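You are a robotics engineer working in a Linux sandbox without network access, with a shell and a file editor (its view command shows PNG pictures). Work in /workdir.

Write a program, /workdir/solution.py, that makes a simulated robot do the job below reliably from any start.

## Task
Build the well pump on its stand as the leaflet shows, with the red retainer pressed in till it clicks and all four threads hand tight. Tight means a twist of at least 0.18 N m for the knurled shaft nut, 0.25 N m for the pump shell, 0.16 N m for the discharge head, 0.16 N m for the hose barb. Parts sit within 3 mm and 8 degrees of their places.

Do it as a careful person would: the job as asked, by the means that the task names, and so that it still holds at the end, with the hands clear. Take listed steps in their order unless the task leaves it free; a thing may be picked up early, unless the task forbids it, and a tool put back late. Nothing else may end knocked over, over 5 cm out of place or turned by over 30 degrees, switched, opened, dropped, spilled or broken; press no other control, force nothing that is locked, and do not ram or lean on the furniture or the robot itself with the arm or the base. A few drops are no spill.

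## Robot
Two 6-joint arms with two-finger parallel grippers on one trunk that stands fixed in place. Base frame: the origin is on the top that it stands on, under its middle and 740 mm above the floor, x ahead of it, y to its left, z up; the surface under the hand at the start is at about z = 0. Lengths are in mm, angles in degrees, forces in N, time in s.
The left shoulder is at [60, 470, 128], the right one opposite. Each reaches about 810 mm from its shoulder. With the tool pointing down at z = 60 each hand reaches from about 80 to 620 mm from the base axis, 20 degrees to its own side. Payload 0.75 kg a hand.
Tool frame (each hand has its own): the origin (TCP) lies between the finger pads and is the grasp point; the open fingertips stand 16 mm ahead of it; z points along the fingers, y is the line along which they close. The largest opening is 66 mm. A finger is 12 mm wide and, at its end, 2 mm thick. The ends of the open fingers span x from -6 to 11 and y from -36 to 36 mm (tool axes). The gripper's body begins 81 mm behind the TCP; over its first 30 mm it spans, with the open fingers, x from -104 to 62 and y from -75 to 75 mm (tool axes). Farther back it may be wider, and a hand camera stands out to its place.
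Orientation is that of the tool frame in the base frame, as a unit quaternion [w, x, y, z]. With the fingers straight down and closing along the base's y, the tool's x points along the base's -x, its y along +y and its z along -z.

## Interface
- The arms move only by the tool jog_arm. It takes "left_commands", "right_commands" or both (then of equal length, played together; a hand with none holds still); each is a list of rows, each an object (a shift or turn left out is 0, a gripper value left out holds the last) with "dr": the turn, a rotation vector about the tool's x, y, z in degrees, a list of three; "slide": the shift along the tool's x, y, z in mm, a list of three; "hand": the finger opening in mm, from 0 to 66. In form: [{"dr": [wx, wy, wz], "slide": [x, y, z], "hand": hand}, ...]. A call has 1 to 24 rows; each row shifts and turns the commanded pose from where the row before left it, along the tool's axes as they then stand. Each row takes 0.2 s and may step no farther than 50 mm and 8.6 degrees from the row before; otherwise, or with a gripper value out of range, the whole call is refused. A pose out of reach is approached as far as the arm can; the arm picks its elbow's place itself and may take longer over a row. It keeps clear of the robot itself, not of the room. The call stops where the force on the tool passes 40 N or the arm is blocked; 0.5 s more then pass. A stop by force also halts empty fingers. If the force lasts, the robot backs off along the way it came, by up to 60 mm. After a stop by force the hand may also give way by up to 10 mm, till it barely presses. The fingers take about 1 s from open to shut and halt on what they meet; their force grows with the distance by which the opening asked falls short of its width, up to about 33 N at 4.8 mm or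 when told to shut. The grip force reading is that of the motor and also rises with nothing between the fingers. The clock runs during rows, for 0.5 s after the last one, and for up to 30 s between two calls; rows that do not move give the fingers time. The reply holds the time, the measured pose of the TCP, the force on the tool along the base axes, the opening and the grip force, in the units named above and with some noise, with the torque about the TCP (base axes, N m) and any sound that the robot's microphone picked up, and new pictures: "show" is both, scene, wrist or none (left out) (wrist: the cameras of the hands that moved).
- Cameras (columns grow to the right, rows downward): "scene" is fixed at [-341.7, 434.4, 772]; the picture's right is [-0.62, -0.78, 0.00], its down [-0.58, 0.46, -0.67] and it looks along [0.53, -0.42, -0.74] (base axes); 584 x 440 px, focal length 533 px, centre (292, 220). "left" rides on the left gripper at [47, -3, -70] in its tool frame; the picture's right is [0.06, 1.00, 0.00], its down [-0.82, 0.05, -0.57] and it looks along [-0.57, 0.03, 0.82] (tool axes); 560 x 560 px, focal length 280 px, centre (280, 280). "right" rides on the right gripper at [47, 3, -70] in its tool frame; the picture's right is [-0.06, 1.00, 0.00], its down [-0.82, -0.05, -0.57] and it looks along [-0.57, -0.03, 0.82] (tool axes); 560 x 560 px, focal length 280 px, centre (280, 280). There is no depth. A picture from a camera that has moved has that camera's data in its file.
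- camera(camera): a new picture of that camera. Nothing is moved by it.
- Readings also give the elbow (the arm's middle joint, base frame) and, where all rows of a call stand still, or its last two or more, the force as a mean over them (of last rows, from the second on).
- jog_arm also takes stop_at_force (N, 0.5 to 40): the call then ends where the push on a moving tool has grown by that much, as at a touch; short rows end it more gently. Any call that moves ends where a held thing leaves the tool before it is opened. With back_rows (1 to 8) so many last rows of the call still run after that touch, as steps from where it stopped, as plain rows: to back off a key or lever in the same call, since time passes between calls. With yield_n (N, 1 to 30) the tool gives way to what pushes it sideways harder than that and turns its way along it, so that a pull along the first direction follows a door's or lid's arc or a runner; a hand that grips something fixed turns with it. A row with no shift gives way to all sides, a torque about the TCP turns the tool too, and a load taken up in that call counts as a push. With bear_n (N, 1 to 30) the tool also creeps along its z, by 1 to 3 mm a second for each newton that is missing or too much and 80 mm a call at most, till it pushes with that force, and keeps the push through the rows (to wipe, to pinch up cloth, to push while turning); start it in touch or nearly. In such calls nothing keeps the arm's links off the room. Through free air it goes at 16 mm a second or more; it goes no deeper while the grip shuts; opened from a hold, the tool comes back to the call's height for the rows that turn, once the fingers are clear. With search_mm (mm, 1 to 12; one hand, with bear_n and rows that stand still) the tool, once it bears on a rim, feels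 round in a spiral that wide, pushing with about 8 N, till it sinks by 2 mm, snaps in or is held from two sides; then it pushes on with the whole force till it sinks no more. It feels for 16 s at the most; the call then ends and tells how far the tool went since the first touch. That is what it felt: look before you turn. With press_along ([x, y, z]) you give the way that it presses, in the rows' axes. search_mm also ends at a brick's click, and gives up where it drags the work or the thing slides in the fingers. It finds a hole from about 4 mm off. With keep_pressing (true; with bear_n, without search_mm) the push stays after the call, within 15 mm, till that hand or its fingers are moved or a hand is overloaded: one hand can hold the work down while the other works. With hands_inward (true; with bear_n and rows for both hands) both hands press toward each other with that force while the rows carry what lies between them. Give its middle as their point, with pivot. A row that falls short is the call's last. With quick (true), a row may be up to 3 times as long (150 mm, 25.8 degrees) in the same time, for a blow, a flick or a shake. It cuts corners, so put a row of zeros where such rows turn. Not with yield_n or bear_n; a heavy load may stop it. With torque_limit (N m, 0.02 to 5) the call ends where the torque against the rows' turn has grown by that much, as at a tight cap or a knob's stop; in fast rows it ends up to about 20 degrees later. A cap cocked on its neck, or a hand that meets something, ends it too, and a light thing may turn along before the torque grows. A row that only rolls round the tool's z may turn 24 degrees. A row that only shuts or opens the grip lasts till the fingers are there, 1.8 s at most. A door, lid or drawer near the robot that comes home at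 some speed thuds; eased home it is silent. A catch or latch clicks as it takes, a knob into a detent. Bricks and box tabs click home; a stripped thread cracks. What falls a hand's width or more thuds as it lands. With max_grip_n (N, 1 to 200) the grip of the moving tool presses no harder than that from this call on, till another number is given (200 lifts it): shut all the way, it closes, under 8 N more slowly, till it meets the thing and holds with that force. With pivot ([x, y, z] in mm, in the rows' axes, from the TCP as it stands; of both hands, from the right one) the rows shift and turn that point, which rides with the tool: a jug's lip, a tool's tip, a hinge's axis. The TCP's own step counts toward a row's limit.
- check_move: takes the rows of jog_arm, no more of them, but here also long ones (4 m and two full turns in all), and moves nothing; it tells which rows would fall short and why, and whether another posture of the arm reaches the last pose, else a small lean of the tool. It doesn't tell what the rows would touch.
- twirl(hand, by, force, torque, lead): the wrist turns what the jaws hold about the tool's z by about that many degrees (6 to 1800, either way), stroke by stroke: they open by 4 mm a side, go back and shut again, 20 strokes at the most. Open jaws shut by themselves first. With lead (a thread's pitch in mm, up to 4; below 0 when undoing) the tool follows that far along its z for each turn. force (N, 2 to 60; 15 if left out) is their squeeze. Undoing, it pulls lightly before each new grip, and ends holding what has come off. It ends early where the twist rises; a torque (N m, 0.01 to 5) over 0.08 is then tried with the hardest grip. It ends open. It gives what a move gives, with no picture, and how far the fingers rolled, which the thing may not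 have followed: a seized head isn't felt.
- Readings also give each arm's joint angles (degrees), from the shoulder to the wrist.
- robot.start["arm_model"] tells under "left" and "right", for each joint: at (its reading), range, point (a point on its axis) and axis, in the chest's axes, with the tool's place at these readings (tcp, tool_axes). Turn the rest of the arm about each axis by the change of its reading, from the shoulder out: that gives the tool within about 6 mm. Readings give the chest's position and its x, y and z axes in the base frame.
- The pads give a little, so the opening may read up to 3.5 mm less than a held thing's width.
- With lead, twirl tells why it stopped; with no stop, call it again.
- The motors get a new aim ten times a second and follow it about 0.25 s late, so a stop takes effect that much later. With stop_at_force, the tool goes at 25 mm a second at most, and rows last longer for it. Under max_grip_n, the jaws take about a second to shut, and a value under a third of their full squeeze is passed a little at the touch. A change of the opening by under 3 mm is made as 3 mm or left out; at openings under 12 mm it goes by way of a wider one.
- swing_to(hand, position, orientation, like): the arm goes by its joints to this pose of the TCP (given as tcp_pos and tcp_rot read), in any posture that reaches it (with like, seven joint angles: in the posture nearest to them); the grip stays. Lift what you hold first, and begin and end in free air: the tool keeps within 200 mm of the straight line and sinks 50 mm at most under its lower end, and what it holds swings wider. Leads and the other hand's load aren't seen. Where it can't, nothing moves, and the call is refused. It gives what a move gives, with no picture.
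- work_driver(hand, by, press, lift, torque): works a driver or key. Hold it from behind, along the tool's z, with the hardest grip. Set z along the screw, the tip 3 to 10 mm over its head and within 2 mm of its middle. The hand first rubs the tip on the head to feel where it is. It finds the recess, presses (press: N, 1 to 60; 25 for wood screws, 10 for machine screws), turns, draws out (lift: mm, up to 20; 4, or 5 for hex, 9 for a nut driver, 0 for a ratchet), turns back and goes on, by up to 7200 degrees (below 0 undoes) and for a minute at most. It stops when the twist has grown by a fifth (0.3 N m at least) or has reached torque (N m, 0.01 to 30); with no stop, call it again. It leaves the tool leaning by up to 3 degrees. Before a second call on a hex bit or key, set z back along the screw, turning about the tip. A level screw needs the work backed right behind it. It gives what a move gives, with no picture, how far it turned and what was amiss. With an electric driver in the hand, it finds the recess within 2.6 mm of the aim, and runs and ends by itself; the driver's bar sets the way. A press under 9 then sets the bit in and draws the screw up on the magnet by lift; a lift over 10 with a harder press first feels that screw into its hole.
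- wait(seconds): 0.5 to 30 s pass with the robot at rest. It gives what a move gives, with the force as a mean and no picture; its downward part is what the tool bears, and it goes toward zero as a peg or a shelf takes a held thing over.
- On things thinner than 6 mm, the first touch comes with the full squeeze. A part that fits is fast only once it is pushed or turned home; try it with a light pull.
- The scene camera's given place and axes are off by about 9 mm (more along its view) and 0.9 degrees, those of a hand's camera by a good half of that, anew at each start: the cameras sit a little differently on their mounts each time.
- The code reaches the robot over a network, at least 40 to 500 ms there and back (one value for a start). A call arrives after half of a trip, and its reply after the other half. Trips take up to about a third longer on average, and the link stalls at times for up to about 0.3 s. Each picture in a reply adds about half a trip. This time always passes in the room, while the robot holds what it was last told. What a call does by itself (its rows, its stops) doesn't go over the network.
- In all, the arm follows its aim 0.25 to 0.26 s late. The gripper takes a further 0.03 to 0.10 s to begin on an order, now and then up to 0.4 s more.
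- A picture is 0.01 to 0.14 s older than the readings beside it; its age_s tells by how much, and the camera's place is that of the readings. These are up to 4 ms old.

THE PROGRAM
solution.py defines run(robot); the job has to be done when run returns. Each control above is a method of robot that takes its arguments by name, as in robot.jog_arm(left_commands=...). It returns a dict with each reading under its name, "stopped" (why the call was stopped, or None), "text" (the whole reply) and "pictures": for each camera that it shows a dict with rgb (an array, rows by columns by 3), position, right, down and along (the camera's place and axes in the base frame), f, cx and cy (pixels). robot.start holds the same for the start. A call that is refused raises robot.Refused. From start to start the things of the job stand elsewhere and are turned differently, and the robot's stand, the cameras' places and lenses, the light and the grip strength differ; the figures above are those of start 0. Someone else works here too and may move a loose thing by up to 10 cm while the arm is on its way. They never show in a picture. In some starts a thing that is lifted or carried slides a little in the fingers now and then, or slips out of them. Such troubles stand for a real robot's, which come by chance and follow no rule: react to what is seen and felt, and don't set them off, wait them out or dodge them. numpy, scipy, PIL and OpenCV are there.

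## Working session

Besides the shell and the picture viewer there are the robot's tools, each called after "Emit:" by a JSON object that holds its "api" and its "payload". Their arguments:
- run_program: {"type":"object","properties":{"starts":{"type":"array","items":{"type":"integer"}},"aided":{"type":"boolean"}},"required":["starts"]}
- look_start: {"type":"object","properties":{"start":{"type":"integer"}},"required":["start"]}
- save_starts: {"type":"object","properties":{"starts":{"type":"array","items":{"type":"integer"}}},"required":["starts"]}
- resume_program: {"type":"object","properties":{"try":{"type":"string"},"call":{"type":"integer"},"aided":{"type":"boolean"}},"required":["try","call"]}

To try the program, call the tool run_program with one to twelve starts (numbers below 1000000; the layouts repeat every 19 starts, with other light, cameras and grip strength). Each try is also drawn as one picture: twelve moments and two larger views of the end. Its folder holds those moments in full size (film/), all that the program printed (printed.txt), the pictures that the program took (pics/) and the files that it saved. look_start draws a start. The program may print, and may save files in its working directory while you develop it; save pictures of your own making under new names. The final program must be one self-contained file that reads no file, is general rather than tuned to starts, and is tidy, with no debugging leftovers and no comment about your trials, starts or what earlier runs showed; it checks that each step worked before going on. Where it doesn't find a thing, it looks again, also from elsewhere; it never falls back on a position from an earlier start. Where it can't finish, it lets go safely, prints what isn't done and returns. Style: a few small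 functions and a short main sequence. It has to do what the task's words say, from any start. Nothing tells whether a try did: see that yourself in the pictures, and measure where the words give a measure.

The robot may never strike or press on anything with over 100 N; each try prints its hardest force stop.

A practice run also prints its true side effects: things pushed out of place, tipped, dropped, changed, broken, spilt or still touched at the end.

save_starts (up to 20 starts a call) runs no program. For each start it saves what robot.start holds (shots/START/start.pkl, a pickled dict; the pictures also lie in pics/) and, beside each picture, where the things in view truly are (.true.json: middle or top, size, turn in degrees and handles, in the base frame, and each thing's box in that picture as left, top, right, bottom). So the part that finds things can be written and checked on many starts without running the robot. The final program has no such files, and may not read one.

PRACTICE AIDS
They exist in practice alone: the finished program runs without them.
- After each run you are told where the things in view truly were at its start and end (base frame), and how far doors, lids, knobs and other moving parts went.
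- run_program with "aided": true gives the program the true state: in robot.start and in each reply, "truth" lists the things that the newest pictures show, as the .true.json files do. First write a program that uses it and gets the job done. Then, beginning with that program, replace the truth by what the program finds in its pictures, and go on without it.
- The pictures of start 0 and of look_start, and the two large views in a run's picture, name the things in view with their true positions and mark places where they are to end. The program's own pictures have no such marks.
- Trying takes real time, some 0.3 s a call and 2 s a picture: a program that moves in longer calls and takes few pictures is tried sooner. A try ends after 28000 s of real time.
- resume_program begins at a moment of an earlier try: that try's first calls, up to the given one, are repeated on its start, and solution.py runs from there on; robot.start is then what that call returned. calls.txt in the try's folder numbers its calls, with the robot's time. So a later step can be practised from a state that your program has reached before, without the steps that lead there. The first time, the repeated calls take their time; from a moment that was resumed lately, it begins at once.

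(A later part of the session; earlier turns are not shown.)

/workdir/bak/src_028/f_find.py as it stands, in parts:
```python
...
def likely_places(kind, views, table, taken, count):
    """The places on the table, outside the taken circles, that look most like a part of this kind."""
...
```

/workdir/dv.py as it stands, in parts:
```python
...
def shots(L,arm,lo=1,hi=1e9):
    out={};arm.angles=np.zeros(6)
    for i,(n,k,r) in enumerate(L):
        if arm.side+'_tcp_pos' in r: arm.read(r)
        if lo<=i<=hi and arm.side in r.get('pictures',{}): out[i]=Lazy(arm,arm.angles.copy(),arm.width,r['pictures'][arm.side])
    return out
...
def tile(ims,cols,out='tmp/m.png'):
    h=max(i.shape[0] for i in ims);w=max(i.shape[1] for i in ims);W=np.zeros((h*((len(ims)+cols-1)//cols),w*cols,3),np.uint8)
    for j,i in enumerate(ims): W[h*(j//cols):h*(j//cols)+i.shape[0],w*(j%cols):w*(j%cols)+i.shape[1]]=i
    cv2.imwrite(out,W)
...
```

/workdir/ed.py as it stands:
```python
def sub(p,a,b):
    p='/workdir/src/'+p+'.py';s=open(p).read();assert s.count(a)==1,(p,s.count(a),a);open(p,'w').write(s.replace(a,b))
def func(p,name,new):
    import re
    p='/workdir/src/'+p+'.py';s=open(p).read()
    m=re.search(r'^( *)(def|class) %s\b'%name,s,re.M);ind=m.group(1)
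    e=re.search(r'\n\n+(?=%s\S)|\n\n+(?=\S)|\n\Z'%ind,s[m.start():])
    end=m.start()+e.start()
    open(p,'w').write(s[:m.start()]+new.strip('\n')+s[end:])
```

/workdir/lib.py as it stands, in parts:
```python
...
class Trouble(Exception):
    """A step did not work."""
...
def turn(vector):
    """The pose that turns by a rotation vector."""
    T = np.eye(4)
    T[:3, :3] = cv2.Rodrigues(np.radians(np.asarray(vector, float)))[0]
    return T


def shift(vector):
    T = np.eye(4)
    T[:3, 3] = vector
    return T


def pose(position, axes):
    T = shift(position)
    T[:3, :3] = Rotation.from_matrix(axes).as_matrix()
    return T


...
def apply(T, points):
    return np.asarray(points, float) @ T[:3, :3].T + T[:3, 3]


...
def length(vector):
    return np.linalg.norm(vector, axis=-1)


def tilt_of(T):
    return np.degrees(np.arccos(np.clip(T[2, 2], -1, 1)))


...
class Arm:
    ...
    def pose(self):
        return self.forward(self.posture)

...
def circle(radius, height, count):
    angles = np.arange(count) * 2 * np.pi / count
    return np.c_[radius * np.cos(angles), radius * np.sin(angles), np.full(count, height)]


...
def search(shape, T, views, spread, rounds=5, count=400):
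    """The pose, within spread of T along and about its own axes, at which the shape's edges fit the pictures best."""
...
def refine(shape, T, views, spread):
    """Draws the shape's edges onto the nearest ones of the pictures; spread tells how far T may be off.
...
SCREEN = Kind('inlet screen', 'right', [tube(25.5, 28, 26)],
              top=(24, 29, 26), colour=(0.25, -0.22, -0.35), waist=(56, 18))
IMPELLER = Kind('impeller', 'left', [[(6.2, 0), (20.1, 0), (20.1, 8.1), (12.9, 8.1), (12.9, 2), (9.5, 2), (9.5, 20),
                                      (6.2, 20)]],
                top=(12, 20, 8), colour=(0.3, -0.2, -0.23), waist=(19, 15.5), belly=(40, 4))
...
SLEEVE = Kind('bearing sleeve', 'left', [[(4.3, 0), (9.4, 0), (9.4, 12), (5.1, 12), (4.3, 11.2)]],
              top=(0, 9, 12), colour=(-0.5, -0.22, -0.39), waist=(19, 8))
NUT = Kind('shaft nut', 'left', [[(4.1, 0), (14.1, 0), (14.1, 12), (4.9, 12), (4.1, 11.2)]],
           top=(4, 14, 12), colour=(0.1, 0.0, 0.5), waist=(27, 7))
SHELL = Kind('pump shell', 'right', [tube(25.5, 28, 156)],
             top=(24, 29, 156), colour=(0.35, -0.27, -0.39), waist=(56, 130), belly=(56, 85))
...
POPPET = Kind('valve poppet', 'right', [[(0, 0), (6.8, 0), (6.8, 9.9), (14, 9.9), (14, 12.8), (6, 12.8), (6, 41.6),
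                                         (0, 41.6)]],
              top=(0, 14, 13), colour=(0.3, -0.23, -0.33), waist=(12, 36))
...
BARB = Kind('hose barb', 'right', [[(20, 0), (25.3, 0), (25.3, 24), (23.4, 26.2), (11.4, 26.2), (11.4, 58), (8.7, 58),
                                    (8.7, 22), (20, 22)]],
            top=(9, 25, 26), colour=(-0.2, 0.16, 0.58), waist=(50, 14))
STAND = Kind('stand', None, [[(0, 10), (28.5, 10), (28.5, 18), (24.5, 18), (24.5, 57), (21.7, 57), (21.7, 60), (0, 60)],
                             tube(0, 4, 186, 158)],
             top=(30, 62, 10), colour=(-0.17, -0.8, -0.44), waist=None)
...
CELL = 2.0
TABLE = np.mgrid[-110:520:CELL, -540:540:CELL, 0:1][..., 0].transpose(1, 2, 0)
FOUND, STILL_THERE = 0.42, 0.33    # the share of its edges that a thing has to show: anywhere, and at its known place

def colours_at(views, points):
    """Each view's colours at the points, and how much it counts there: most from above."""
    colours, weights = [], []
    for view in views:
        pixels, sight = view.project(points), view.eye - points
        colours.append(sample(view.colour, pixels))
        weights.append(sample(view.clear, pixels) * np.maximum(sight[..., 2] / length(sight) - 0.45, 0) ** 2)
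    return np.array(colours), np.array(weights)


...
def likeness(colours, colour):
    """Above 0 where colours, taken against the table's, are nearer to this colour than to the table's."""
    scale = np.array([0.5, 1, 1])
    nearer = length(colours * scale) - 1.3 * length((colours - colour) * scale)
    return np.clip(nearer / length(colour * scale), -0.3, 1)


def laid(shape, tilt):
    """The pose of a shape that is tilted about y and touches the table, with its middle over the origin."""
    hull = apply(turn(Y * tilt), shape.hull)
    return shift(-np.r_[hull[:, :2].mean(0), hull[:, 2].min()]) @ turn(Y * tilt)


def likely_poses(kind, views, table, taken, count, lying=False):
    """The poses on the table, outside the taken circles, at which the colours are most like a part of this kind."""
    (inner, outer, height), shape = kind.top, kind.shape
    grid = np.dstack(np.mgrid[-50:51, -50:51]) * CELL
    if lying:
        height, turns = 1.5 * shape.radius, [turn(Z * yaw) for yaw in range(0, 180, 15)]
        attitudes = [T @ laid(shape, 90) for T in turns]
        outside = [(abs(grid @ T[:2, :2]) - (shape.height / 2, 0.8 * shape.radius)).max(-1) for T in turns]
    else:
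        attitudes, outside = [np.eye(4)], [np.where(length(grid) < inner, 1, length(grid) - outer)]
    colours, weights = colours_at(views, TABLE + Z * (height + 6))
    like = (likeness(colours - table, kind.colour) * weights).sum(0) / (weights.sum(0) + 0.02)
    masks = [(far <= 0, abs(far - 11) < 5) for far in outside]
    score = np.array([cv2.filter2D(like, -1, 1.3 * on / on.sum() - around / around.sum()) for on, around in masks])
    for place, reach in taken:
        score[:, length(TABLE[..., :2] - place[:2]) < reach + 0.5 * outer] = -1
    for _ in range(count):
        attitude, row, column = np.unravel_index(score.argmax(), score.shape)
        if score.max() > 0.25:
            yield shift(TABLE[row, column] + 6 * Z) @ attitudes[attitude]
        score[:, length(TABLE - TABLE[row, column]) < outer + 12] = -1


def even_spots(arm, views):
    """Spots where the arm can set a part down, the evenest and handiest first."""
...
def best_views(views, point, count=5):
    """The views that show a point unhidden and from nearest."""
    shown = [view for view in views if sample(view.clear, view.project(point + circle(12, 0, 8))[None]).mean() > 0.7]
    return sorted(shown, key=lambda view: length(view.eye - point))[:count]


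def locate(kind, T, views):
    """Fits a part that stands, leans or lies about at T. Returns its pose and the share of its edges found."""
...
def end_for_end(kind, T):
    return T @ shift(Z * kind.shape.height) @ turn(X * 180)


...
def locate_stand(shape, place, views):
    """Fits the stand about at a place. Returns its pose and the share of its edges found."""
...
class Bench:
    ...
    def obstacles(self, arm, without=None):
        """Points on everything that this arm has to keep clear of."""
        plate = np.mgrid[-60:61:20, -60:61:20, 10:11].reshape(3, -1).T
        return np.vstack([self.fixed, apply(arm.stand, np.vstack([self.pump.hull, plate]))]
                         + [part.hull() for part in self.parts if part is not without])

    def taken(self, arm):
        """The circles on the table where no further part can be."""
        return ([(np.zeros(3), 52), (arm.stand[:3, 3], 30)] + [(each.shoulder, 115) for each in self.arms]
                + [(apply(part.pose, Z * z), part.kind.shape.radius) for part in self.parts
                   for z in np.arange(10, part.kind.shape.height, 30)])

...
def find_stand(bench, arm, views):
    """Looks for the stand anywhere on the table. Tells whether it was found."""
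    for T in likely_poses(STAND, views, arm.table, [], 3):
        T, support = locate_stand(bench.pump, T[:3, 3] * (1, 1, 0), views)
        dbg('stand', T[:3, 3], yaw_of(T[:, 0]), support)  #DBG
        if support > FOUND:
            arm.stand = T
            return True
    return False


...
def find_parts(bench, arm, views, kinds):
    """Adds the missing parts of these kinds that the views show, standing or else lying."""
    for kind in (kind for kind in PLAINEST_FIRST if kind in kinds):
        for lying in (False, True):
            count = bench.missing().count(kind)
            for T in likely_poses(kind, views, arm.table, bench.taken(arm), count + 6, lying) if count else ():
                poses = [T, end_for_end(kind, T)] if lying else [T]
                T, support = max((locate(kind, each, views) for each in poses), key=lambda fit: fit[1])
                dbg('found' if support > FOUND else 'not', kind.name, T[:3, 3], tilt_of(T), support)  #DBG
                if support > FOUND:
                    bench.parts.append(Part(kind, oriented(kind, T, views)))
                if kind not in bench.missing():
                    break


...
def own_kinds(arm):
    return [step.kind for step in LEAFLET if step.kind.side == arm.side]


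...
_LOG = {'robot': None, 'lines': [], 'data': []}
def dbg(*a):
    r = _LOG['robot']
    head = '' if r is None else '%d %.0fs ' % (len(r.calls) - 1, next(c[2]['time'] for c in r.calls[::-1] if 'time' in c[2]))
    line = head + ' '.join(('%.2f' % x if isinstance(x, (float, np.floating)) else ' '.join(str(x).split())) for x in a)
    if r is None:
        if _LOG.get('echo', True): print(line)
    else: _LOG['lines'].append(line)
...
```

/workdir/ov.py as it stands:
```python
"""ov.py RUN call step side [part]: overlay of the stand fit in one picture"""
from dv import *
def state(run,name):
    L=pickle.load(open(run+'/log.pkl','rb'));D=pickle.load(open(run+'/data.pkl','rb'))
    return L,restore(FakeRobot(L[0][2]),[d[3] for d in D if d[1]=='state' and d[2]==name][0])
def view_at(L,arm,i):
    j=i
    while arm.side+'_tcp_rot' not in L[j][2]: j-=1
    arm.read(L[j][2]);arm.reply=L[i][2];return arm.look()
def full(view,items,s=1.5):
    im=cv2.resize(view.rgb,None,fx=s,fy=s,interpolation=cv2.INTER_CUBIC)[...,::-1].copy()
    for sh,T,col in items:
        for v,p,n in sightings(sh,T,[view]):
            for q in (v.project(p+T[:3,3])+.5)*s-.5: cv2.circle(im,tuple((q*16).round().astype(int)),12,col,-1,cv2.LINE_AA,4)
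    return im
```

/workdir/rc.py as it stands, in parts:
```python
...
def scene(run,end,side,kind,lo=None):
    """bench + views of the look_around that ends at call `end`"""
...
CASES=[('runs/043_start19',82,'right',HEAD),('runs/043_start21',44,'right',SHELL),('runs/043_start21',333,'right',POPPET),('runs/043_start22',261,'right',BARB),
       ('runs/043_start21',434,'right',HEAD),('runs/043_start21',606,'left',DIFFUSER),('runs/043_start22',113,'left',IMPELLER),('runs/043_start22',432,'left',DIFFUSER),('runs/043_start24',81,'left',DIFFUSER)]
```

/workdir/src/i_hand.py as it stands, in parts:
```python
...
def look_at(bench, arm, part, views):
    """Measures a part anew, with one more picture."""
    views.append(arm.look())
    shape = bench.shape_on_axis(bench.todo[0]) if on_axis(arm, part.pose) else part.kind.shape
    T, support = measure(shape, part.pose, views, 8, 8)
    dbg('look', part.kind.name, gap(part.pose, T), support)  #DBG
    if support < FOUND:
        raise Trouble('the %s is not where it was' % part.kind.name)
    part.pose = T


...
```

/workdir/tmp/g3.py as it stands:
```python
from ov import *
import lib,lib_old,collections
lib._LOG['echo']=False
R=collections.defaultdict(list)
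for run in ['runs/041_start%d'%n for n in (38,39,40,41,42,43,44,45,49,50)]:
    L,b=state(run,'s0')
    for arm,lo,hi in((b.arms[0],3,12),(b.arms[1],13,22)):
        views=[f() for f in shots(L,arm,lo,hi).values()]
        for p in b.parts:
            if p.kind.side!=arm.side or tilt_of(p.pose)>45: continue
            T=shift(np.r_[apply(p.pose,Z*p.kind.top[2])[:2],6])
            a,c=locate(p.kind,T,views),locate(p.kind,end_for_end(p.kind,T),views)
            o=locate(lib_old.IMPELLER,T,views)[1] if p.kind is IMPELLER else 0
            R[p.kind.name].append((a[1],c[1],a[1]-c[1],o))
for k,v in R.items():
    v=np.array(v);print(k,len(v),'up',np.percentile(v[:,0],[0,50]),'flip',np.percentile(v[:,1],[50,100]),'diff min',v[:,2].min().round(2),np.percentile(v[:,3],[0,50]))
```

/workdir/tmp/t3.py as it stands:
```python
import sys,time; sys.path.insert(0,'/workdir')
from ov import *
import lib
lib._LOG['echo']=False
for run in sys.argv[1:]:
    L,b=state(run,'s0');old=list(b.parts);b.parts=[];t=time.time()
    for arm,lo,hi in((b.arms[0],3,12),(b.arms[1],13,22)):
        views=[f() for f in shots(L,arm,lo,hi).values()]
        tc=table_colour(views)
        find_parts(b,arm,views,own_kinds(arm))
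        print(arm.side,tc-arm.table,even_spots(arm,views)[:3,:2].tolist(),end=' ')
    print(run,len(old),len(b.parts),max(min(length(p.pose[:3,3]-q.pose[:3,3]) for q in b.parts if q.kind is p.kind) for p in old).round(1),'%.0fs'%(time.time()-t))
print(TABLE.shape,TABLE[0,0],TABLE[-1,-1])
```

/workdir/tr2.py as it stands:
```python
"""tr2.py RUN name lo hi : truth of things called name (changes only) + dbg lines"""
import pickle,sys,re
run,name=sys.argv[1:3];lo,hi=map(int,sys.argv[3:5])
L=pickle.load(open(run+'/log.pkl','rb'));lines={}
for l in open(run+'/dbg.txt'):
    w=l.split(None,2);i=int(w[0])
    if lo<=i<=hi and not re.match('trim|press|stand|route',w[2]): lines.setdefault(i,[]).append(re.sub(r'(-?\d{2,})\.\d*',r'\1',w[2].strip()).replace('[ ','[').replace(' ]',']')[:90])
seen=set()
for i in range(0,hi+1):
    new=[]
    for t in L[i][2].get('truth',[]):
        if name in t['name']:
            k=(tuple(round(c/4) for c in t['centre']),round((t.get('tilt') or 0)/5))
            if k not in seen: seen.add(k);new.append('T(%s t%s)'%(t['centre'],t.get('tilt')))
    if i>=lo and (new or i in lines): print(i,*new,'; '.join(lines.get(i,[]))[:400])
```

```bash
cd /workdir && cat > tmp/edit4.py <<'E'
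from ed import *
func('f_find','likely_poses','''def likely_places(kind, views, table, taken, count, lying=False):
    """The places on the table, outside the taken circles, at which the colours are most like a part of this kind."""
    (inner, outer, height), shape = kind.top, kind.shape
    grid, turns = np.dstack(np.mgrid[-50:51, -50:51]) * CELL, [turn(Z * yaw) for yaw in range(0, 180, 15)]
    if lying:
        height = 1.5 * shape.radius
        outside = [(abs(grid @ T[:2, :2]) - (shape.height / 2, 0.8 * shape.radius)).max(-1) for T in turns]
    else:
        outside = [np.where(length(grid) < inner, 1, length(grid) - outer)]
    colours, weights = colours_at(views, TABLE + Z * (height + 6))
    like = (likeness(colours - table, kind.colour) * weights).sum(0) / (weights.sum(0) + 0.02)
    masks = [(far <= 0, abs(far - 11) < 5) for far in outside]
    score = np.array([cv2.filter2D(like, -1, 1.3 * on / on.sum() - around / around.sum()) for on, around in masks])
    for place, reach in taken:
        score[:, length(TABLE[..., :2] - place[:2]) < reach + 0.5 * outer] = -1
    for _ in range(count):
        way, row, column = np.unravel_index(score.argmax(), score.shape)
        if score.max() > 0.25:
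            yield shift(TABLE[row, column] + 6 * Z) @ turns[way]
        score[:, length(TABLE - TABLE[row, column]) < outer + 12] = -1
''')
func('f_find','locate','''def locate_standing(kind, place, views):
    """Fits a part that stands or leans on either end about at a place. Returns its pose and the share of edges found."""
    shape, views, fits = kind.shape, best_views(views, apply(place, Z * kind.top[2])), []
    for tilt in (0,) if kind in TUBES else (0, 180):
        for lean, count in ((0, 500), (28, 3000)):
            T = search(shape, place @ laid(shape, tilt), views, [6, 6, 5, lean, lean, 0], count=count)
            fits.append(refine(shape, T, views, [2, 2, 2, lean / 4, lean / 4, 0]))
    return max(fits, key=lambda fit: fit[1] + 0.03 * (tilt_of(fit[0]) < 0.1) + 0.06 * (tilt_of(fit[0]) < 90))


def locate_lying(kind, place, views):
    """Fits a part that lies in any direction about at a place. Returns its pose and the share of its edges found."""
    shape, views = kind.shape, best_views(views, apply(place, Z * kind.shape.radius))

    def fit(T, count):
        T = search(shape, T, views, [6, 6, 5 + shape.height / 8, 15, 10, 0], count=count)
        return refine(shape, T, views, [2, 2, 2, 4, 3, 0])

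    rough = [fit(place @ turn(Z * yaw) @ laid(shape, tilt), 1000)
             for tilt in ((90,) if kind in TUBES else (90, 110, 130)) for yaw in range(0, 360, 30)]
    best = sorted(rough, key=lambda each: -each[1])[:3]
    return max(best + [fit(T, 4000) for T, _ in best], key=lambda each: each[1])
''')
sub('e_parts','PLATE = ','TUBES = [SCREEN, SLEEVE, NUT, SHELL]    # alike at both ends\nPLATE = ')
sub('h_bench','for T in likely_poses(STAND, views, arm.table, [], 3):\n        T, support = locate_stand(bench.pump, T[:3, 3] * (1, 1, 0), views)',
 'for place in likely_places(STAND, views, arm.table, [], 3):\n        T, support = locate_stand(bench.pump, place[:3, 3] * (1, 1, 0), views)')
sub('h_bench','''            for T in likely_poses(kind, views, arm.table, bench.taken(arm), count + 6, lying) if count else ():
                poses = [T, end_for_end(kind, T)] if lying else [T]
                T, support = max((locate(kind, each, views) for each in poses), key=lambda fit: fit[1])
''','''            for place in likely_places(kind, views, arm.table, bench.taken(arm), count + 6, lying) if count else ():
                T, support = (locate_lying if lying else locate_standing)(kind, place, views)
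''')
E
./py tmp/edit4.py && python build.py && cat > tmp/g4.py <<'E'
from rc import *
import time
lib._LOG['echo']=False
C=CASES[:4]+[('runs/043_start19',192,'right',POPPET),('runs/043_start22',568,'right',POPPET),('runs/043_start24',249,'right',POPPET),('runs/043_start19',433,'right',BARB),('runs/043_start21',265,'right',BARB),('runs/043_start22',42,'left',NUT)]
for run,end,side,kind in C[int(sys.argv[1])::2]:
    ends=[int(l.split()[0]) for l in open(run+'/dbg.txt') if 'found '+kind.name in l or 'not '+kind.name in l];end=min(ends,key=lambda e:abs(e-end))
    b,arm,views,L=scene(run,end,side,kind)
    print(run,end,kind.name,len(views))
    for lying in (False,True):
      out=[];t=time.time()
      for P in list(likely_places(kind,views,arm.table,b.taken(arm),7,lying)):
        T,s=(locate_lying if lying else locate_standing)(kind,P,views)
        out.append('%s t%d %.2f'%(apply(T,Z*kind.shape.height/2).round().astype(int).tolist(),tilt_of(T),s)) if s>0.3 else None
      print('   ',lying,out,round(time.time()-t))
E
(./py tmp/g4.py 0 > tmp/a.txt & ./py tmp/g4.py 1 > tmp/b.txt; wait); cat tmp/a.txt tmp/b.txt
```

```text
runs/043_start19 82 discharge head 13
    False [] 6
    True ['[99, -203, 35] t91 0.47', '[428, -240, 33] t139 0.32'] 41
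runs/043_start21 333 valve poppet 13
    False ['[360, 174, 22] t31 0.31'] 3
    True ['[168, -287, 20] t104 0.51', '[358, -158, 23] t92 0.31'] 26
runs/043_start19 181 valve poppet 13
    False ['[218, -123, 21] t8 0.32'] 4
    True ['[234, -130, 15] t84 0.52', '[323, 104, 16] t120 0.36', '[403, -153, 32] t95 0.39', '[419, -263, 23] t88 0.32', '[339, 53, 14] t105 0.35'] 29
runs/043_start24 249 valve poppet 13
    False [] 4
    True ['[106, -116, 14] t104 0.50', '[344, 84, 20] t129 0.37', '[398, -170, 35] t94 0.34', '[512, -278, 18] t92 0.33', '[343, 97, 30] t91 0.35', '[389, -247, 17] t103 0.33'] 29
runs/043_start21 265 hose barb 13
    False [] 1
    True ['[163, -233, 30] t109 0.51'] 7
runs/043_start21 44 pump shell 13
    False [] 3
    True ['[336, 10, 28] t89 0.67', '[336, 10, 28] t89 0.67', '[336, 10, 28] t90 0.67', '[-27, -248, 33] t89 0.39', '[337, 60, 27] t87 0.35'] 19
runs/043_start22 261 hose barb 13
    False [] 1
    True ['[145, -238, 31] t108 0.50'] 7
runs/043_start22 568 valve poppet 13
    False ['[115, -29, 18] t125 0.40', '[179, 49, 23] t39 0.33'] 3
    True ['[114, -28, 15] t101 0.48', '[175, 54, 14] t142 0.30', '[341, 77, 17] t119 0.32', '[529, -367, 11] t96 0.32', '[339, -134, 24] t89 0.33'] 25
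runs/043_start19 426 hose barb 13
    False [] 1
    True ['[282, -181, 25] t97 0.59', '[313, -171, 29] t84 0.41'] 14
runs/043_start22 44 shaft nut 13
    False ['[-57, 200, 5] t13 0.30'] 1
    True ['[-64, 197, 14] t84 0.58', '[205, -167, 29] t87 0.34', '[243, -154, 31] t93 0.33'] 7
```

```bash
cd /workdir && cat > tmp/edit5.py <<'E'
from ed import *
sub('h_bench','''        return ([(np.zeros(3), 52), (arm.stand[:3, 3], 30)] + [(each.shoulder, 115) for each in self.arms]
''','''        return ([(np.zeros(3), 52), (arm.stand[:3, 3], 30)] + [(each.shoulder, 115) for each in self.arms]
                + [(foot + 100 * X, 90) for foot in self.fixed if foot[0] > 250 and foot[2] == 0]    # behind the leaflet
''')
sub('f_find','''def colours_at(''','''def shows(T, support):
    """Whether a loose part that is expected at T shows enough of its edges. One that lies shows fewer."""
    return support > (STILL_THERE + 0.03 if 45 < tilt_of(T) < 150 else FOUND)


def colours_at(''')
sub('h_bench','''            if support < FOUND:
                dbg('gone\'''','''            if not shows(part.pose, support):
                dbg('gone\'''')
sub('i_hand','''    if support < FOUND:
        raise Trouble('the %s is not where''','''    if not shows(part.pose, support):
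        raise Trouble('the %s is not where''')
E
./py tmp/edit5.py && sed -i 's/T = shift(np.r_\[apply(p.pose.*/pass/' tmp/g3.py && python build.py && ./py tmp/t3.py runs/041_start{39,44,49,50,56} runs/041_start42 | cut -c1-50,150-400 | sed 's/\[\[.*\]\]//' ; sed -n '/^def release/,/^def resting/p' src/i_hand.py
```

```text
right [0. 0. 0.] [[214.0, -240.0], [214.0, -252.0]9 18 18 5.0 15s
right [0. 0. 0.] [[82.0, -204.0], [82.0, -192.0], 18 18 0.2 16s
right [0. 0. 0.] [[154.0, -228.0], [142.0, -240.0]18 18 1.4 17s
right [0. 0. 0.] [[286.0, -108.0], [82.0, -96.0], 18 18 0.3 17s
right [0. 0. 0.] [[238.0, -96.0], [226.0, -84.0], 8 18 0.8 16s
right [0. 0. 0.] [[106.0, -84.0], [94.0, -84.0], [ 18 0.4 13s
(315, 540, 3) [-110. -540.    0.] [518. 538.   0.]
def release(bench, arm, shape, *places):
    """Lets go, and measures where the part has come to rest: where it was held or at one of the places."""
    kind, places = arm.load.kind, (arm.pose @ arm.load.pose,) + places
    withdraw(arm, opening_for(arm.load))
    views = [arm.look()]
    T, support = max((measure(shape, place, views, 8, 15) for place in places), key=lambda fit: fit[1])
    dbg('released', kind.name, gap(places[-1], T), support)  #DBG
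    if support < FOUND:
        raise Trouble('the %s has not stayed where it was put' % kind.name)
    bench.parts.append(Part(kind, T))


def resting_place(bench, arm, load, tilts):
```

```bash
cd /workdir && cat > tmp/g5.py <<'E'
from ov import *
import lib
lib._LOG['echo']=False
for run in sys.argv[1:]:
    L,b=state(run,'s0');old=list(b.parts);b.parts=[]
    for arm,lo,hi in((b.arms[0],3,12),(b.arms[1],13,22)):
        views=[f() for f in shots(L,arm,lo,hi).values()]
        find_parts(b,arm,views,own_kinds(arm))
    for p in old:
        q=min((q for q in b.parts if q.kind is p.kind),key=lambda q:length(p.pose[:3,3]-q.pose[:3,3]))
        if length(p.pose[:3,3]-q.pose[:3,3])>1.5: print(run,p.kind.name,p.pose[:3,3],tilt_of(p.pose),q.pose[:3,3],tilt_of(q.pose))
E
./py tmp/g5.py runs/041_start39; grep -m3 -A2 "pick right pump shell" runs/041_start39/dbg.txt | head -5; python build.py -x e5.py
```

```text
runs/041_start39 retainer [  -7.99 -234.26    7.15] 21.519372278974835 [ -11.92 -234.36    4.1 ] 0.0
476 1065s pick right pump shell [ 122.17 -350.26 30.08] 90.36 pitch 50.00
477 1071s look pump shell [-0.12 -1.07 -3.14 0.03 -0.69 0.23] 0.68
478 1074s look pump shell [ 0.35 0.07 0.48 -0.02 0.38 -0.15] 0.64
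--
491 1099s pick right pump shell [ 310.43 -243.44 -0.23] 0.41 pitch 20.00
```

```bash
cd /workdir && cat > tmp/g6.py <<'E'
from ov import *
import lib
lib._LOG['echo']=False
ims=[]
for run in sorted(glob.glob('runs/04[01]_*'))[int(sys.argv[1])::2]:
    L,b=state(run,'s0')
    for arm,lo,hi in((b.arms[0],3,12),(b.arms[1],13,22)):
        views=None
        for p in b.parts:
            if p.kind.side!=arm.side or not 8<tilt_of(p.pose)<45: continue
            views=views or [f() for f in shots(L,arm,lo,hi).values()]
            pl=min(likely_places(p.kind,views,arm.table,[],8),key=lambda P:length(P[:2,3]-p.pose[:2,3]))
            F=[locate_standing(p.kind,pl,views) for _ in range(5)]
            if np.ptp([tilt_of(T) for T,s in F]+[tilt_of(p.pose)])>5: print(run,p.kind.name,round(tilt_of(p.pose)),[(round(tilt_of(T)),round(s,2)) for T,s in F])
            else: print('ok',end=' ')
E
(./py tmp/g6.py 0 > tmp/a.txt & ./py tmp/g6.py 1 > tmp/b.txt; wait); cat tmp/a.txt tmp/b.txt | sed 's/np.float64//g'; grep -A3 "pick right retainer" runs/041_start39/dbg.txt | head -4
```

```text
ok ok ok ok ok ok ok ok ok ok ok ok ok ok ok ok ok ok ok ok ok ok ok ok ok ok ok ok ok ok ok ok ok ok ok ok ok 658 1427s pick right retainer [ -7.99 -234.26 7.15] 21.52 pitch 0.00
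660 1434s look retainer [-1.47 0.01 -2.7 0.67 0.72 0.24] 0.62
661 1437s look retainer [ 0.27 -0.21 0.19 -0.32 -1.05 -0.13] 0.67
661 1437s trim [-0.13 0.73 -0.8 ] [-0.47 -0.85 -0.22]
```

```bash
cd /workdir && cat > tmp/edit6.py <<'E'
from ed import *
sub('f_find','(28, 3000)','(28, 6000)')
sub('i_hand','''    if not shows(part.pose, support):
''','''    if not shows(part.pose, support):
        bench.parts.remove(part)
''')
E
./py tmp/edit6.py && python build.py -x e5.py
```

```text
(no output)
```

Emit:
{"api": "run_program", "payload": {"starts": [19,21,22,24], "aided": true}}

```text
start 19: the program ran to its end; ended at 1818 s after 732 calls; force stops 0; side effects: none; picture: runs/045_start19/film.png
truly, at the start (base frame, mm): pump stand middle [195.0, -36.0, 93.0], turned -82.0 degrees; impeller middle [95.0, 284.0, 18.0], turned 66.0 degrees; diffuser middle [243.0, 352.0, 17.0], turned 162.0 degrees; impeller middle [97.0, 215.0, 18.0], turned -90.0 degrees; diffuser middle [247.0, 215.0, 19.0], turned -90.0 degrees; impeller middle [114.0, 119.0, 18.0], turned 12.0 degrees; diffuser middle [247.0, 133.0, 19.0], turned -90.0 degrees; impeller middle [29.0, 321.0, 18.0], turned -173.0 degrees; diffuser middle [173.0, 297.0, 19.0], turned -90.0 degrees; impeller middle [23.0, 215.0, 18.0], turned -90.0 degrees; diffuser middle [173.0, 215.0, 19.0], turned -90.0 degrees; inlet screen middle [61.0, -181.0, 21.0], turned -61.0 degrees; bearing sleeve middle [173.0, 160.0, 14.0], turned 19.0 degrees; valve poppet middle [129.0, -181.0, 29.0], turned -89.0 degrees; knurled shaft nut middle [-12.0, 127.0, 14.0], turned 169.0 degrees; pump shell middle [220.0, -269.0, 86.0], turned -89.0 degrees
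truly, at the end (base frame, mm): pump stand middle [195.0, -36.0, 93.0], turned -82.0 degrees; impeller middle [95.0, 284.0, 18.0], turned 66.0 degrees; diffuser middle [243.0, 352.0, 17.0], turned 162.0 degrees; impeller middle [97.0, 215.0, 18.0], turned -90.0 degrees; diffuser middle [247.0, 215.0, 19.0], turned -90.0 degrees; impeller middle [31.0, 101.0, 18.0], turned -24.0 degrees; diffuser middle [237.0, 128.0, 19.0], turned 100.0 degrees; impeller middle [29.0, 321.0, 18.0], turned -173.0 degrees; diffuser middle [173.0, 298.0, 19.0], turned -89.0 degrees; impeller middle [177.0, 251.0, 22.0], turned 60.0 degrees; diffuser middle [172.0, 210.0, 19.0], turned -90.0 degrees; inlet screen middle [203.0, -274.0, 21.0], turned 60.0 degrees; bearing sleeve middle [212.0, 290.0, 17.0], turned 146.0 degrees; valve poppet middle [137.0, -245.0, 19.0], turned -25.0 degrees; pump shell middle [313.0, -155.0, 78.0], turned 24.0 degrees; discharge head middle [142.0, -353.0, 21.0], turned 81.0 degrees
t nut ok1,  head FAIL6, oppet FAIL6, shell ok2, leeve FAIL6, creen ok1, ainer ok2, eller FAIL6,  barb ok1, fuser ok1

start 21: the program ran to its end; ended at 1767 s after 971 calls; force stops 0; side effects: wp shell was dropped, not set down; wp barb was dropped, not set down; wp nut was dropped, not set down; wp head was dropped, not set down; picture: runs/045_start21/film.png
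truly, at the start (base frame, mm): pump stand middle [186.0, -30.0, 93.0], turned -158.0 degrees; impeller middle [87.0, 317.0, 18.0], turned 131.0 degrees; diffuser middle [271.0, 321.0, 19.0], turned -152.0 degrees; impeller middle [96.0, 216.0, 18.0], turned -91.0 degrees; diffuser middle [246.0, 214.0, 19.0], turned -91.0 degrees; impeller middle [95.0, 134.0, 18.0], turned -91.0 degrees; diffuser middle [237.0, 110.0, 19.0], turned 146.0 degrees; impeller middle [22.0, 325.0, 18.0], turned -89.0 degrees; diffuser middle [163.0, 308.0, 19.0], turned -2.0 degrees; impeller middle [22.0, 216.0, 18.0], turned -91.0 degrees; diffuser middle [183.0, 236.0, 19.0], turned 178.0 degrees; inlet screen middle [-20.0, -186.0, 18.0], turned -105.0 degrees; bearing sleeve middle [148.0, 148.0, 14.0], turned 105.0 degrees; valve poppet middle [165.0, -190.0, 29.0], turned 139.0 degrees; knurled shaft nut middle [43.0, 126.0, 14.0], turned 37.0 degrees; pump shell middle [225.0, -270.0, 86.0], turned -90.0 degrees
truly, at the end (base frame, mm): pump stand middle [186.0, -30.0, 93.0], turned -158.0 degrees; impeller middle [87.0, 316.0, 18.0], turned 131.0 degrees; diffuser middle [271.0, 320.0, 19.0], turned -152.0 degrees; impeller middle [99.0, 221.0, 18.0], turned -85.0 degrees; diffuser middle [246.0, 214.0, 19.0], turned -91.0 degrees; impeller middle [67.0, 162.0, 18.0], turned -92.0 degrees; diffuser middle [226.0, 130.0, 19.0], turned 2.0 degrees; impeller middle [22.0, 325.0, 18.0], turned -89.0 degrees; diffuser middle [163.0, 308.0, 19.0], turned -2.0 degrees; impeller middle [198.0, 384.0, 10.0], turned 70.0 degrees; diffuser middle [183.0, 235.0, 19.0], turned 178.0 degrees; inlet screen middle [211.0, -268.0, 21.0], turned 15.0 degrees; bearing sleeve middle [164.0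, 164.0, 14.0], turned 109.0 degrees; valve poppet middle [230.0, -173.0, 19.0], turned -56.0 degrees; knurled shaft nut middle [297.0, 156.0, 10.0], turned 25.0 degrees; pump shell middle [314.0, -257.0, 78.0], turned -29.0 degrees
shell ok2, creen ok1, eller ok3, t nut ok1,  barb ok1, oppet ok1,  head ok2, fuser ok6, leeve ok1, ainer ok1

start 22: the program ran to its end; ended at 1581 s after 818 calls; force stops 0; side effects: none; picture: runs/045_start22/film.png
truly, at the start (base frame, mm): pump stand middle [208.0, -32.0, 93.0], turned 163.0 degrees; impeller middle [113.0, 314.0, 18.0], turned 172.0 degrees; diffuser middle [180.0, 367.0, 11.0], turned 1.0 degrees; impeller middle [97.0, 215.0, 18.0], turned -90.0 degrees; diffuser middle [247.0, 215.0, 19.0], turned -90.0 degrees; impeller middle [77.0, 148.0, 18.0], turned 117.0 degrees; diffuser middle [258.0, 131.0, 19.0], turned 145.0 degrees; impeller middle [27.0, 327.0, 18.0], turned -78.0 degrees; diffuser middle [173.0, 297.0, 19.0], turned -90.0 degrees; impeller middle [40.0, 210.0, 18.0], turned 85.0 degrees; diffuser middle [173.0, 215.0, 19.0], turned -90.0 degrees; inlet screen middle [6.0, -148.0, 19.0], turned -39.0 degrees; bearing sleeve middle [148.0, 144.0, 14.0], turned -65.0 degrees; valve poppet middle [135.0, -180.0, 29.0], turned -90.0 degrees; knurled shaft nut middle [23.0, 133.0, 14.0], turned -90.0 degrees; pump shell middle [225.0, -270.0, 86.0], turned -90.0 degrees
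truly, at the end (base frame, mm): 
t nut ok1, eller ok2,  barb ok1, creen ok1, fuser ok1,  head ok1, oppet FAIL6, leeve ok1, shell ok1, ainer ok1

start 24: the program ran to its end; ended at 1277 s after 548 calls; force stops 0; side effects: none; picture: runs/045_start24/film.png
truly, at the start (base frame, mm): pump stand middle [154.0, -28.0, 93.0], turned -69.0 degrees; impeller middle [105.0, 270.0, 18.0], turned -133.0 degrees; diffuser middle [247.0, 297.0, 19.0], turned -90.0 degrees; impeller middle [92.0, 201.0, 18.0], turned -61.0 degrees; diffuser middle [247.0, 215.0, 19.0], turned -90.0 degrees; impeller middle [97.0, 133.0, 18.0], turned -90.0 degrees; diffuser middle [360.0, 230.0, 11.0], turned 115.0 degrees; impeller middle [40.0, 285.0, 18.0], turned 1.0 degrees; diffuser middle [173.0, 297.0, 19.0], turned -90.0 degrees; impeller middle [23.0, 215.0, 18.0], turned -90.0 degrees; diffuser middle [173.0, 215.0, 19.0], turned -90.0 degrees; inlet screen middle [-16.0, -159.0, 18.0], turned -180.0 degrees; bearing sleeve middle [211.0, 149.0, 14.0], turned -51.0 degrees; valve poppet middle [135.0, -180.0, 29.0], turned -90.0 degrees; knurled shaft nut middle [-14.0, 151.0, 14.0], turned 101.0 degrees; pump shell middle [225.0, -270.0, 86.0], turned -90.0 degrees
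truly, at the end (base frame, mm): pump stand middle [154.0, -28.0, 93.0], turned -69.0 degrees; impeller middle [105.0, 270.0, 18.0], turned -133.0 degrees; diffuser middle [331.0, 339.0, 11.0], turned 178.0 degrees; impeller middle [92.0, 201.0, 18.0], turned -61.0 degrees; diffuser middle [247.0, 215.0, 19.0], turned -90.0 degrees; impeller middle [97.0, 133.0, 18.0], turned -90.0 degrees; diffuser middle [360.0, 230.0, 11.0], turned 115.0 degrees; impeller middle [40.0, 285.0, 18.0], turned 1.0 degrees; diffuser middle [173.0, 297.0, 19.0], turned -90.0 degrees; impeller middle [198.0, 386.0, 10.0], turned 104.0 degrees; diffuser middle [173.0, 215.0, 19.0], turned -90.0 degrees; inlet screen middle [310.0, -322.0, 13.0], turned -108.0 degrees; bearing sleeve middle [252.0, 133.0, 14.0], turned -51.0 degrees; valve poppet middle [140.0, -248.0, 19.0], turned -134.0 degrees; knurled shaft nut middle [188.0, 134.0, 14.0], turned 159.0 degrees; pump shell middle [224.0, -212.0, 86.0], turned -5.0 degrees
 barb ok1, fuser ok2, shell ok1, oppet ok1, creen ok1, eller ok1,  head ok1, leeve ok2, t nut ok1, ainer ok1
```

```bash
cd /workdir && cat > hs.sh <<'E'
#!/bin/sh
# hs.sh RUNNO: harness episodes that needed more than the drop itself
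for r in runs/$1_*; do echo == $r; grep -E "DROP|RECOVERED|TROUBLE|Traceback|=====" $r/dbg.txt | grep -v "TROUBLE dropped" | sed 's/ [0-9]*s / /; s/TROUBLE the//' | awk '/=====/{if(t)print b; b=""; t=0; p=""; next} {k=$0; sub(/^[0-9]+ /,"",k); if(k!=p) b=b " | " $0; p=k; if($0!~/DROP|RECOVERED/) t=1} END{if(t)print b}' | cut -c1-520; done
E
chmod +x hs.sh; ./hs.sh 045
```

```text
== runs/045_start19
 | 72 DROP discharge head [ 123.65 -202.5 187.97] | 96  discharge head cannot be gripped as it has to be
 | 224  fingers missed the valve poppet | 247  valve poppet has slid in the fingers | 285  fingers missed the valve poppet
 | 314  pump shell slipped out of the fingers | 335 DROP pump shell [ 236.22 -136.14 171.6 ] | 389 RECOVERED pump shell 2
 | 409 DROP bearing sleeve [173.57 161.29 54.5 ] | 432 RECOVERED bearing sleeve 1 | 433 re is no free way for the left arm
 | 487 DROP retainer [ -6.55 -275.64 81.54] | 511 RECOVERED retainer 1 | 513  retainer slipped out of the fingers | 534 RECOVERED retainer 2
 | 551 DROP impeller [ 52.45 149.99 121.85] | 568  impeller is not where it was | 589 RECOVERED impeller 2 | 590 re is no free way for the left arm
== runs/045_start21
 | 29 DROP pump shell [ 236.44 -253.24 218.05] | 75 TROUBLE no pump shell is to be seen | 96 RECOVERED pump shell 2
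 | 153  impeller is not where it was | 174 DROP impeller [ 56.36 206.84 99.52] | 196 RECOVERED impeller 2 | 199  left arm was held up | 233 RECOVERED impeller 3
 | 371  right arm was held up | 397 DROP discharge head [ 182.24 -263.45 155.23] | 444 RECOVERED discharge head 2
 | 464 DROP diffuser [101.22 218.34 189.55] | 545  diffuser cannot be gripped as it has to be | 878 RECOVERED diffuser 6
== runs/045_start22
 | 61 TROUBLE missing | 80 DROP impeller [156.87 50.37 188.62] | 100 RECOVERED impeller 2
 | 311 DROP valve poppet [184.59 -94.59 178.77] | 374  valve poppet cannot be gripped as it has to be
== runs/045_start24
 | 74 DROP diffuser [280.37 164.25 136.78] | 95  diffuser is not where it was | 137 RECOVERED diffuser 2
 | 400 DROP bearing sleeve [202.35 84.36 128.5 ] | 415  bearing sleeve is not where it was | 437 RECOVERED bearing sleeve 2
```

```bash
cd /workdir && python tr2.py runs/045_start19 head 72 96 | cut -c1-330; echo; python tr2.py runs/045_start19 poppet 205 290 | cut -c1-250; echo; python tr2.py runs/045_start19 sleeve 425 434| cut -c1-250; echo;  python tr2.py runs/045_start21 impeller 195 201| cut -c1-250; python tr2.py runs/045_start21 head 368 372| cut -c1-250
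```

```text
72 DROP discharge head [123 -202 187]
73 SOUND thud; TROUBLE dropped
88 gone valve poppet [127 -180 3.18] 0.39; label 636; found discharge head [139 -354 43] 180 0.55; found valve poppet [130 -151 32] 131 0.44
96 TROUBLE the discharge head cannot be gripped as it has to be

207 label 634
216 TROUBLE the discharge head cannot be gripped as it has to be
219 ===== s15 valve poppet
221 pick right valve poppet [130 -151 28] 120 pitch 140
222 look valve poppet [0.3 -0.84 0.03 0.31 -0.06 0.05] 0.53
223 look valve poppet [0.08 0.3 -0.51 -0.07 -0. -0.04] 0.49
224 gripped 20 [1.1 0.98 1.53 0.16 0.15 -0.03]; TROUBLE the fingers missed the valve poppet
226 T([138.0, -134.0, 15.0] t121) 
240 label 652; not valve poppet [135 -143 2.9] 20 0.33; not valve poppet [406 -272 4.98] 0.00 0.24; not valve poppet [151 -65 0.81] 0.00 0.16; not valve poppet [157 -23 9.27] 28 0.21; not valve poppet [387 -172 -0.7] 0.00 0.26; not valve poppet [407 
242 pick right valve poppet [131 -154 28] 120 pitch 110
243 look valve poppet [0.31 1.56 1.03 -2.08 0.39 -0.45] 0.50
244 look valve poppet [0.27 0.1 -0.83 0.17 -0.02 0.05] 0.45
245 T([139.0, -135.0, 15.0] t121) gripped 10 [-0.29 0.79 0.64 -0.03 0.05 -0.]
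246 T([131.0, -135.0, 57.0] t121) 
247 load [-0.07 -1.14 1.91 0.05 -0.78 0.13] 0.25 10; TROUBLE the valve poppet has slid in the fingers
248 set down [111 -250 14] 90
249 T([132.0, -238.0, 58.0] t88) load [0.15 -0.54 -0.25 -0.04 1.28 -0.11] 0.28 10; TROUBLE the valve poppet has slid in the fingers
250 set down [111 -250 14] 90
251 load [0.01 -0.54 -0.51 0. 1.44 0.01] 0.30 10; TROUBLE the valve poppet has slid in the fingers
252 set down [111 -250 14] 90
253 load [0.06 -0.11 0.08 -0.05 0.8 -0.15] 0.28 10; TROUBLE the valve poppet has slid in the fingers
254 set down [111 -250 14] 90
255 load [0.16 -0.46 3.96 -0.02 -2.97 -0.31] 0.34 10
256 T([131.0, -238.0, 40.0] t91) 
257 T([133.0, -239.0, 33.0] t91) 
258 T([132.0, -240.0, 26.0] t91) 
260 T([134.0, -238.0, 21.0] t97) 
261 T([135.0, -238.0, 19.0] t105) 
262 T([135.0, -237.0, 19.0] t105) 
264 T([140.0, -244.0, 19.0] t105) 
265 T([141.0, -246.0, 19.0] t105) released valve poppet [10 -11 25 -28 103 37] 0.52
277 label 556
279 pick right valve poppet [123 -261 27] 104 pitch 140
280 look valve poppet [-0.91 -0.55 -1.3 0.2 -0.25 -0.07] 0.54
281 look valve poppet [0.15 0.16 -0.31 -0.08 0.05 -0.1] 0.52
285 gripped 17 [1.19 0.02 -1.6 0.4 -0.45 -0.12]; TROUBLE the fingers missed the valve poppet
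286 T([137.0, -249.0, 21.0] t95) 
287 T([137.0, -244.0, 19.0] t105) 
288 T([138.0, -246.0, 19.0] t105) 

425 fetch 3.82; pick left bearing sleeve [173 161 8.87] 0.00 pitch 10
426 look bearing sleeve [0.01 -0.76 -0.02 -0.42 -0.09 -0.] 0.78
427 look bearing sleeve [-0.11 -0.02 0.15 -0.01 -0.09 0.] 0.76
430 gripped 17 [-1.15 0.23 -1.01 -0.12 -0.14 0.04]
431 T([176.0, 159.0, 59.0] t0) 
432 load [-0.24 -0.05 0.22 -0.03 0.18 0.] 0.66 17; RECOVERED bearing sleeve 1
433 set down [403 261 4.32] 30; TROUBLE there is no free way for the left arm
434 set down [403 261 4.32] 30; TROUBLE there is no free way for the left arm

195 T([54.0, 206.0, 62.0] t0) 
196 load [-1.39 -0.18 1.54 0.2 -0.29 -0.21] 0.72 17; RECOVERED impeller 2
197 set down [202 384 -0.5] 0.00
198 T([178.0, 412.0, 83.0] t66) 
199 CUT left ["left hand out of reach, approached as far as the arm can: row 2 (row 2: the arm; TROUBLE the left arm was held up
368 released valve poppet [1.09 2.43 18 -59 77 26] 0.42; ===== s14 discharge head
369 fetch 5.37; pick right discharge head [135 -323 7.15] 16 pitch 0.00
370 look discharge head [-3.1 -7.41 -0.76 -0.57 0.75 0.2] 0.74
371 CUT right ["right hand out of reach, approached as far as the arm can: row 5 (row 5: the a; TROUBLE the right arm was held up
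```

```bash
cd /workdir && grep -E "pick|set down|released|TROUBLE|found" runs/045_start21/dbg.txt | awk '$1>=464 && $1<=880' | cut -c1-110 | sed 's/\([0-9]\)\.[0-9]*/\1/g' | head -32; echo;  grep -E "pick|set down|released|TROUBLE|found" runs/045_start22/dbg.txt | awk '$1>=311 && $1<=380' | cut -c1-110 | sed 's/\([0-9]\)\.[0-9]*/\1/g' | head -20
```

```text
465 1152s TROUBLE dropped
480 1192s found diffuser [-49 419 38] 124 0
545 1192s TROUBLE the diffuser cannot be gripped as it has to be
623 1266s TROUBLE the diffuser cannot be gripped as it has to be
701 1329s TROUBLE the diffuser cannot be gripped as it has to be
780 1401s TROUBLE the diffuser cannot be gripped as it has to be
858 1472s TROUBLE the diffuser cannot be gripped as it has to be
872 1547s found diffuser [ 99 219 14] 8 0
873 1547s pick left diffuser [ 99 219 14] 8 pitch 52
879 1566s set down [228 131 5] 15

312 762s TROUBLE dropped
327 801s found valve poppet [ 193 -440 19] 101 0
338 801s pick right hose barb [ 238 -385 3] 0 pitch 0
345 830s set down [ 70 -84 -0] 0
355 852s released hose barb [ 0 -0 0 0 0 -0 ] 0
374 852s TROUBLE the valve poppet cannot be gripped as it has to be
```

```bash
cd /workdir && cat > tmp/g7.py <<'E'
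from rc import *
lib._LOG['echo']=False
ims=[]
for run,end,side,kind in (('runs/045_start19',424,'left',SLEEVE),('runs/045_start21',188,'left',IMPELLER),('runs/045_start22',327,'right',POPPET)):
    b,arm,views,L=scene(run,end,side,kind)
    col,w=colours_at(views,TABLE+4*Z);m=(col[...,0]*w).sum(0)/(w.sum(0)+1e-6)
    im=cv2.cvtColor(np.clip((np.exp(m)-40),0,255).astype(np.uint8),cv2.COLOR_GRAY2BGR)
    sp=even_spots(arm,views);low=b.obstacles(arm);low=low[low[:,2]<120,:2]
    px=lambda p:(int((p[1]+540)/2),int((p[0]+110)/2))
    for p in low: cv2.circle(im,px(p),0,(255,0,0),-1)
    for i,p in enumerate(sp): cv2.circle(im,px(p),2,(0,255,0) if length(low-p[:2]).min()>45 else (0,0,255),-1)
    ims.append(im)
tile(ims,3,'tmp/o.png')
E
./py tmp/g7.py
```

```text
(no output)
```

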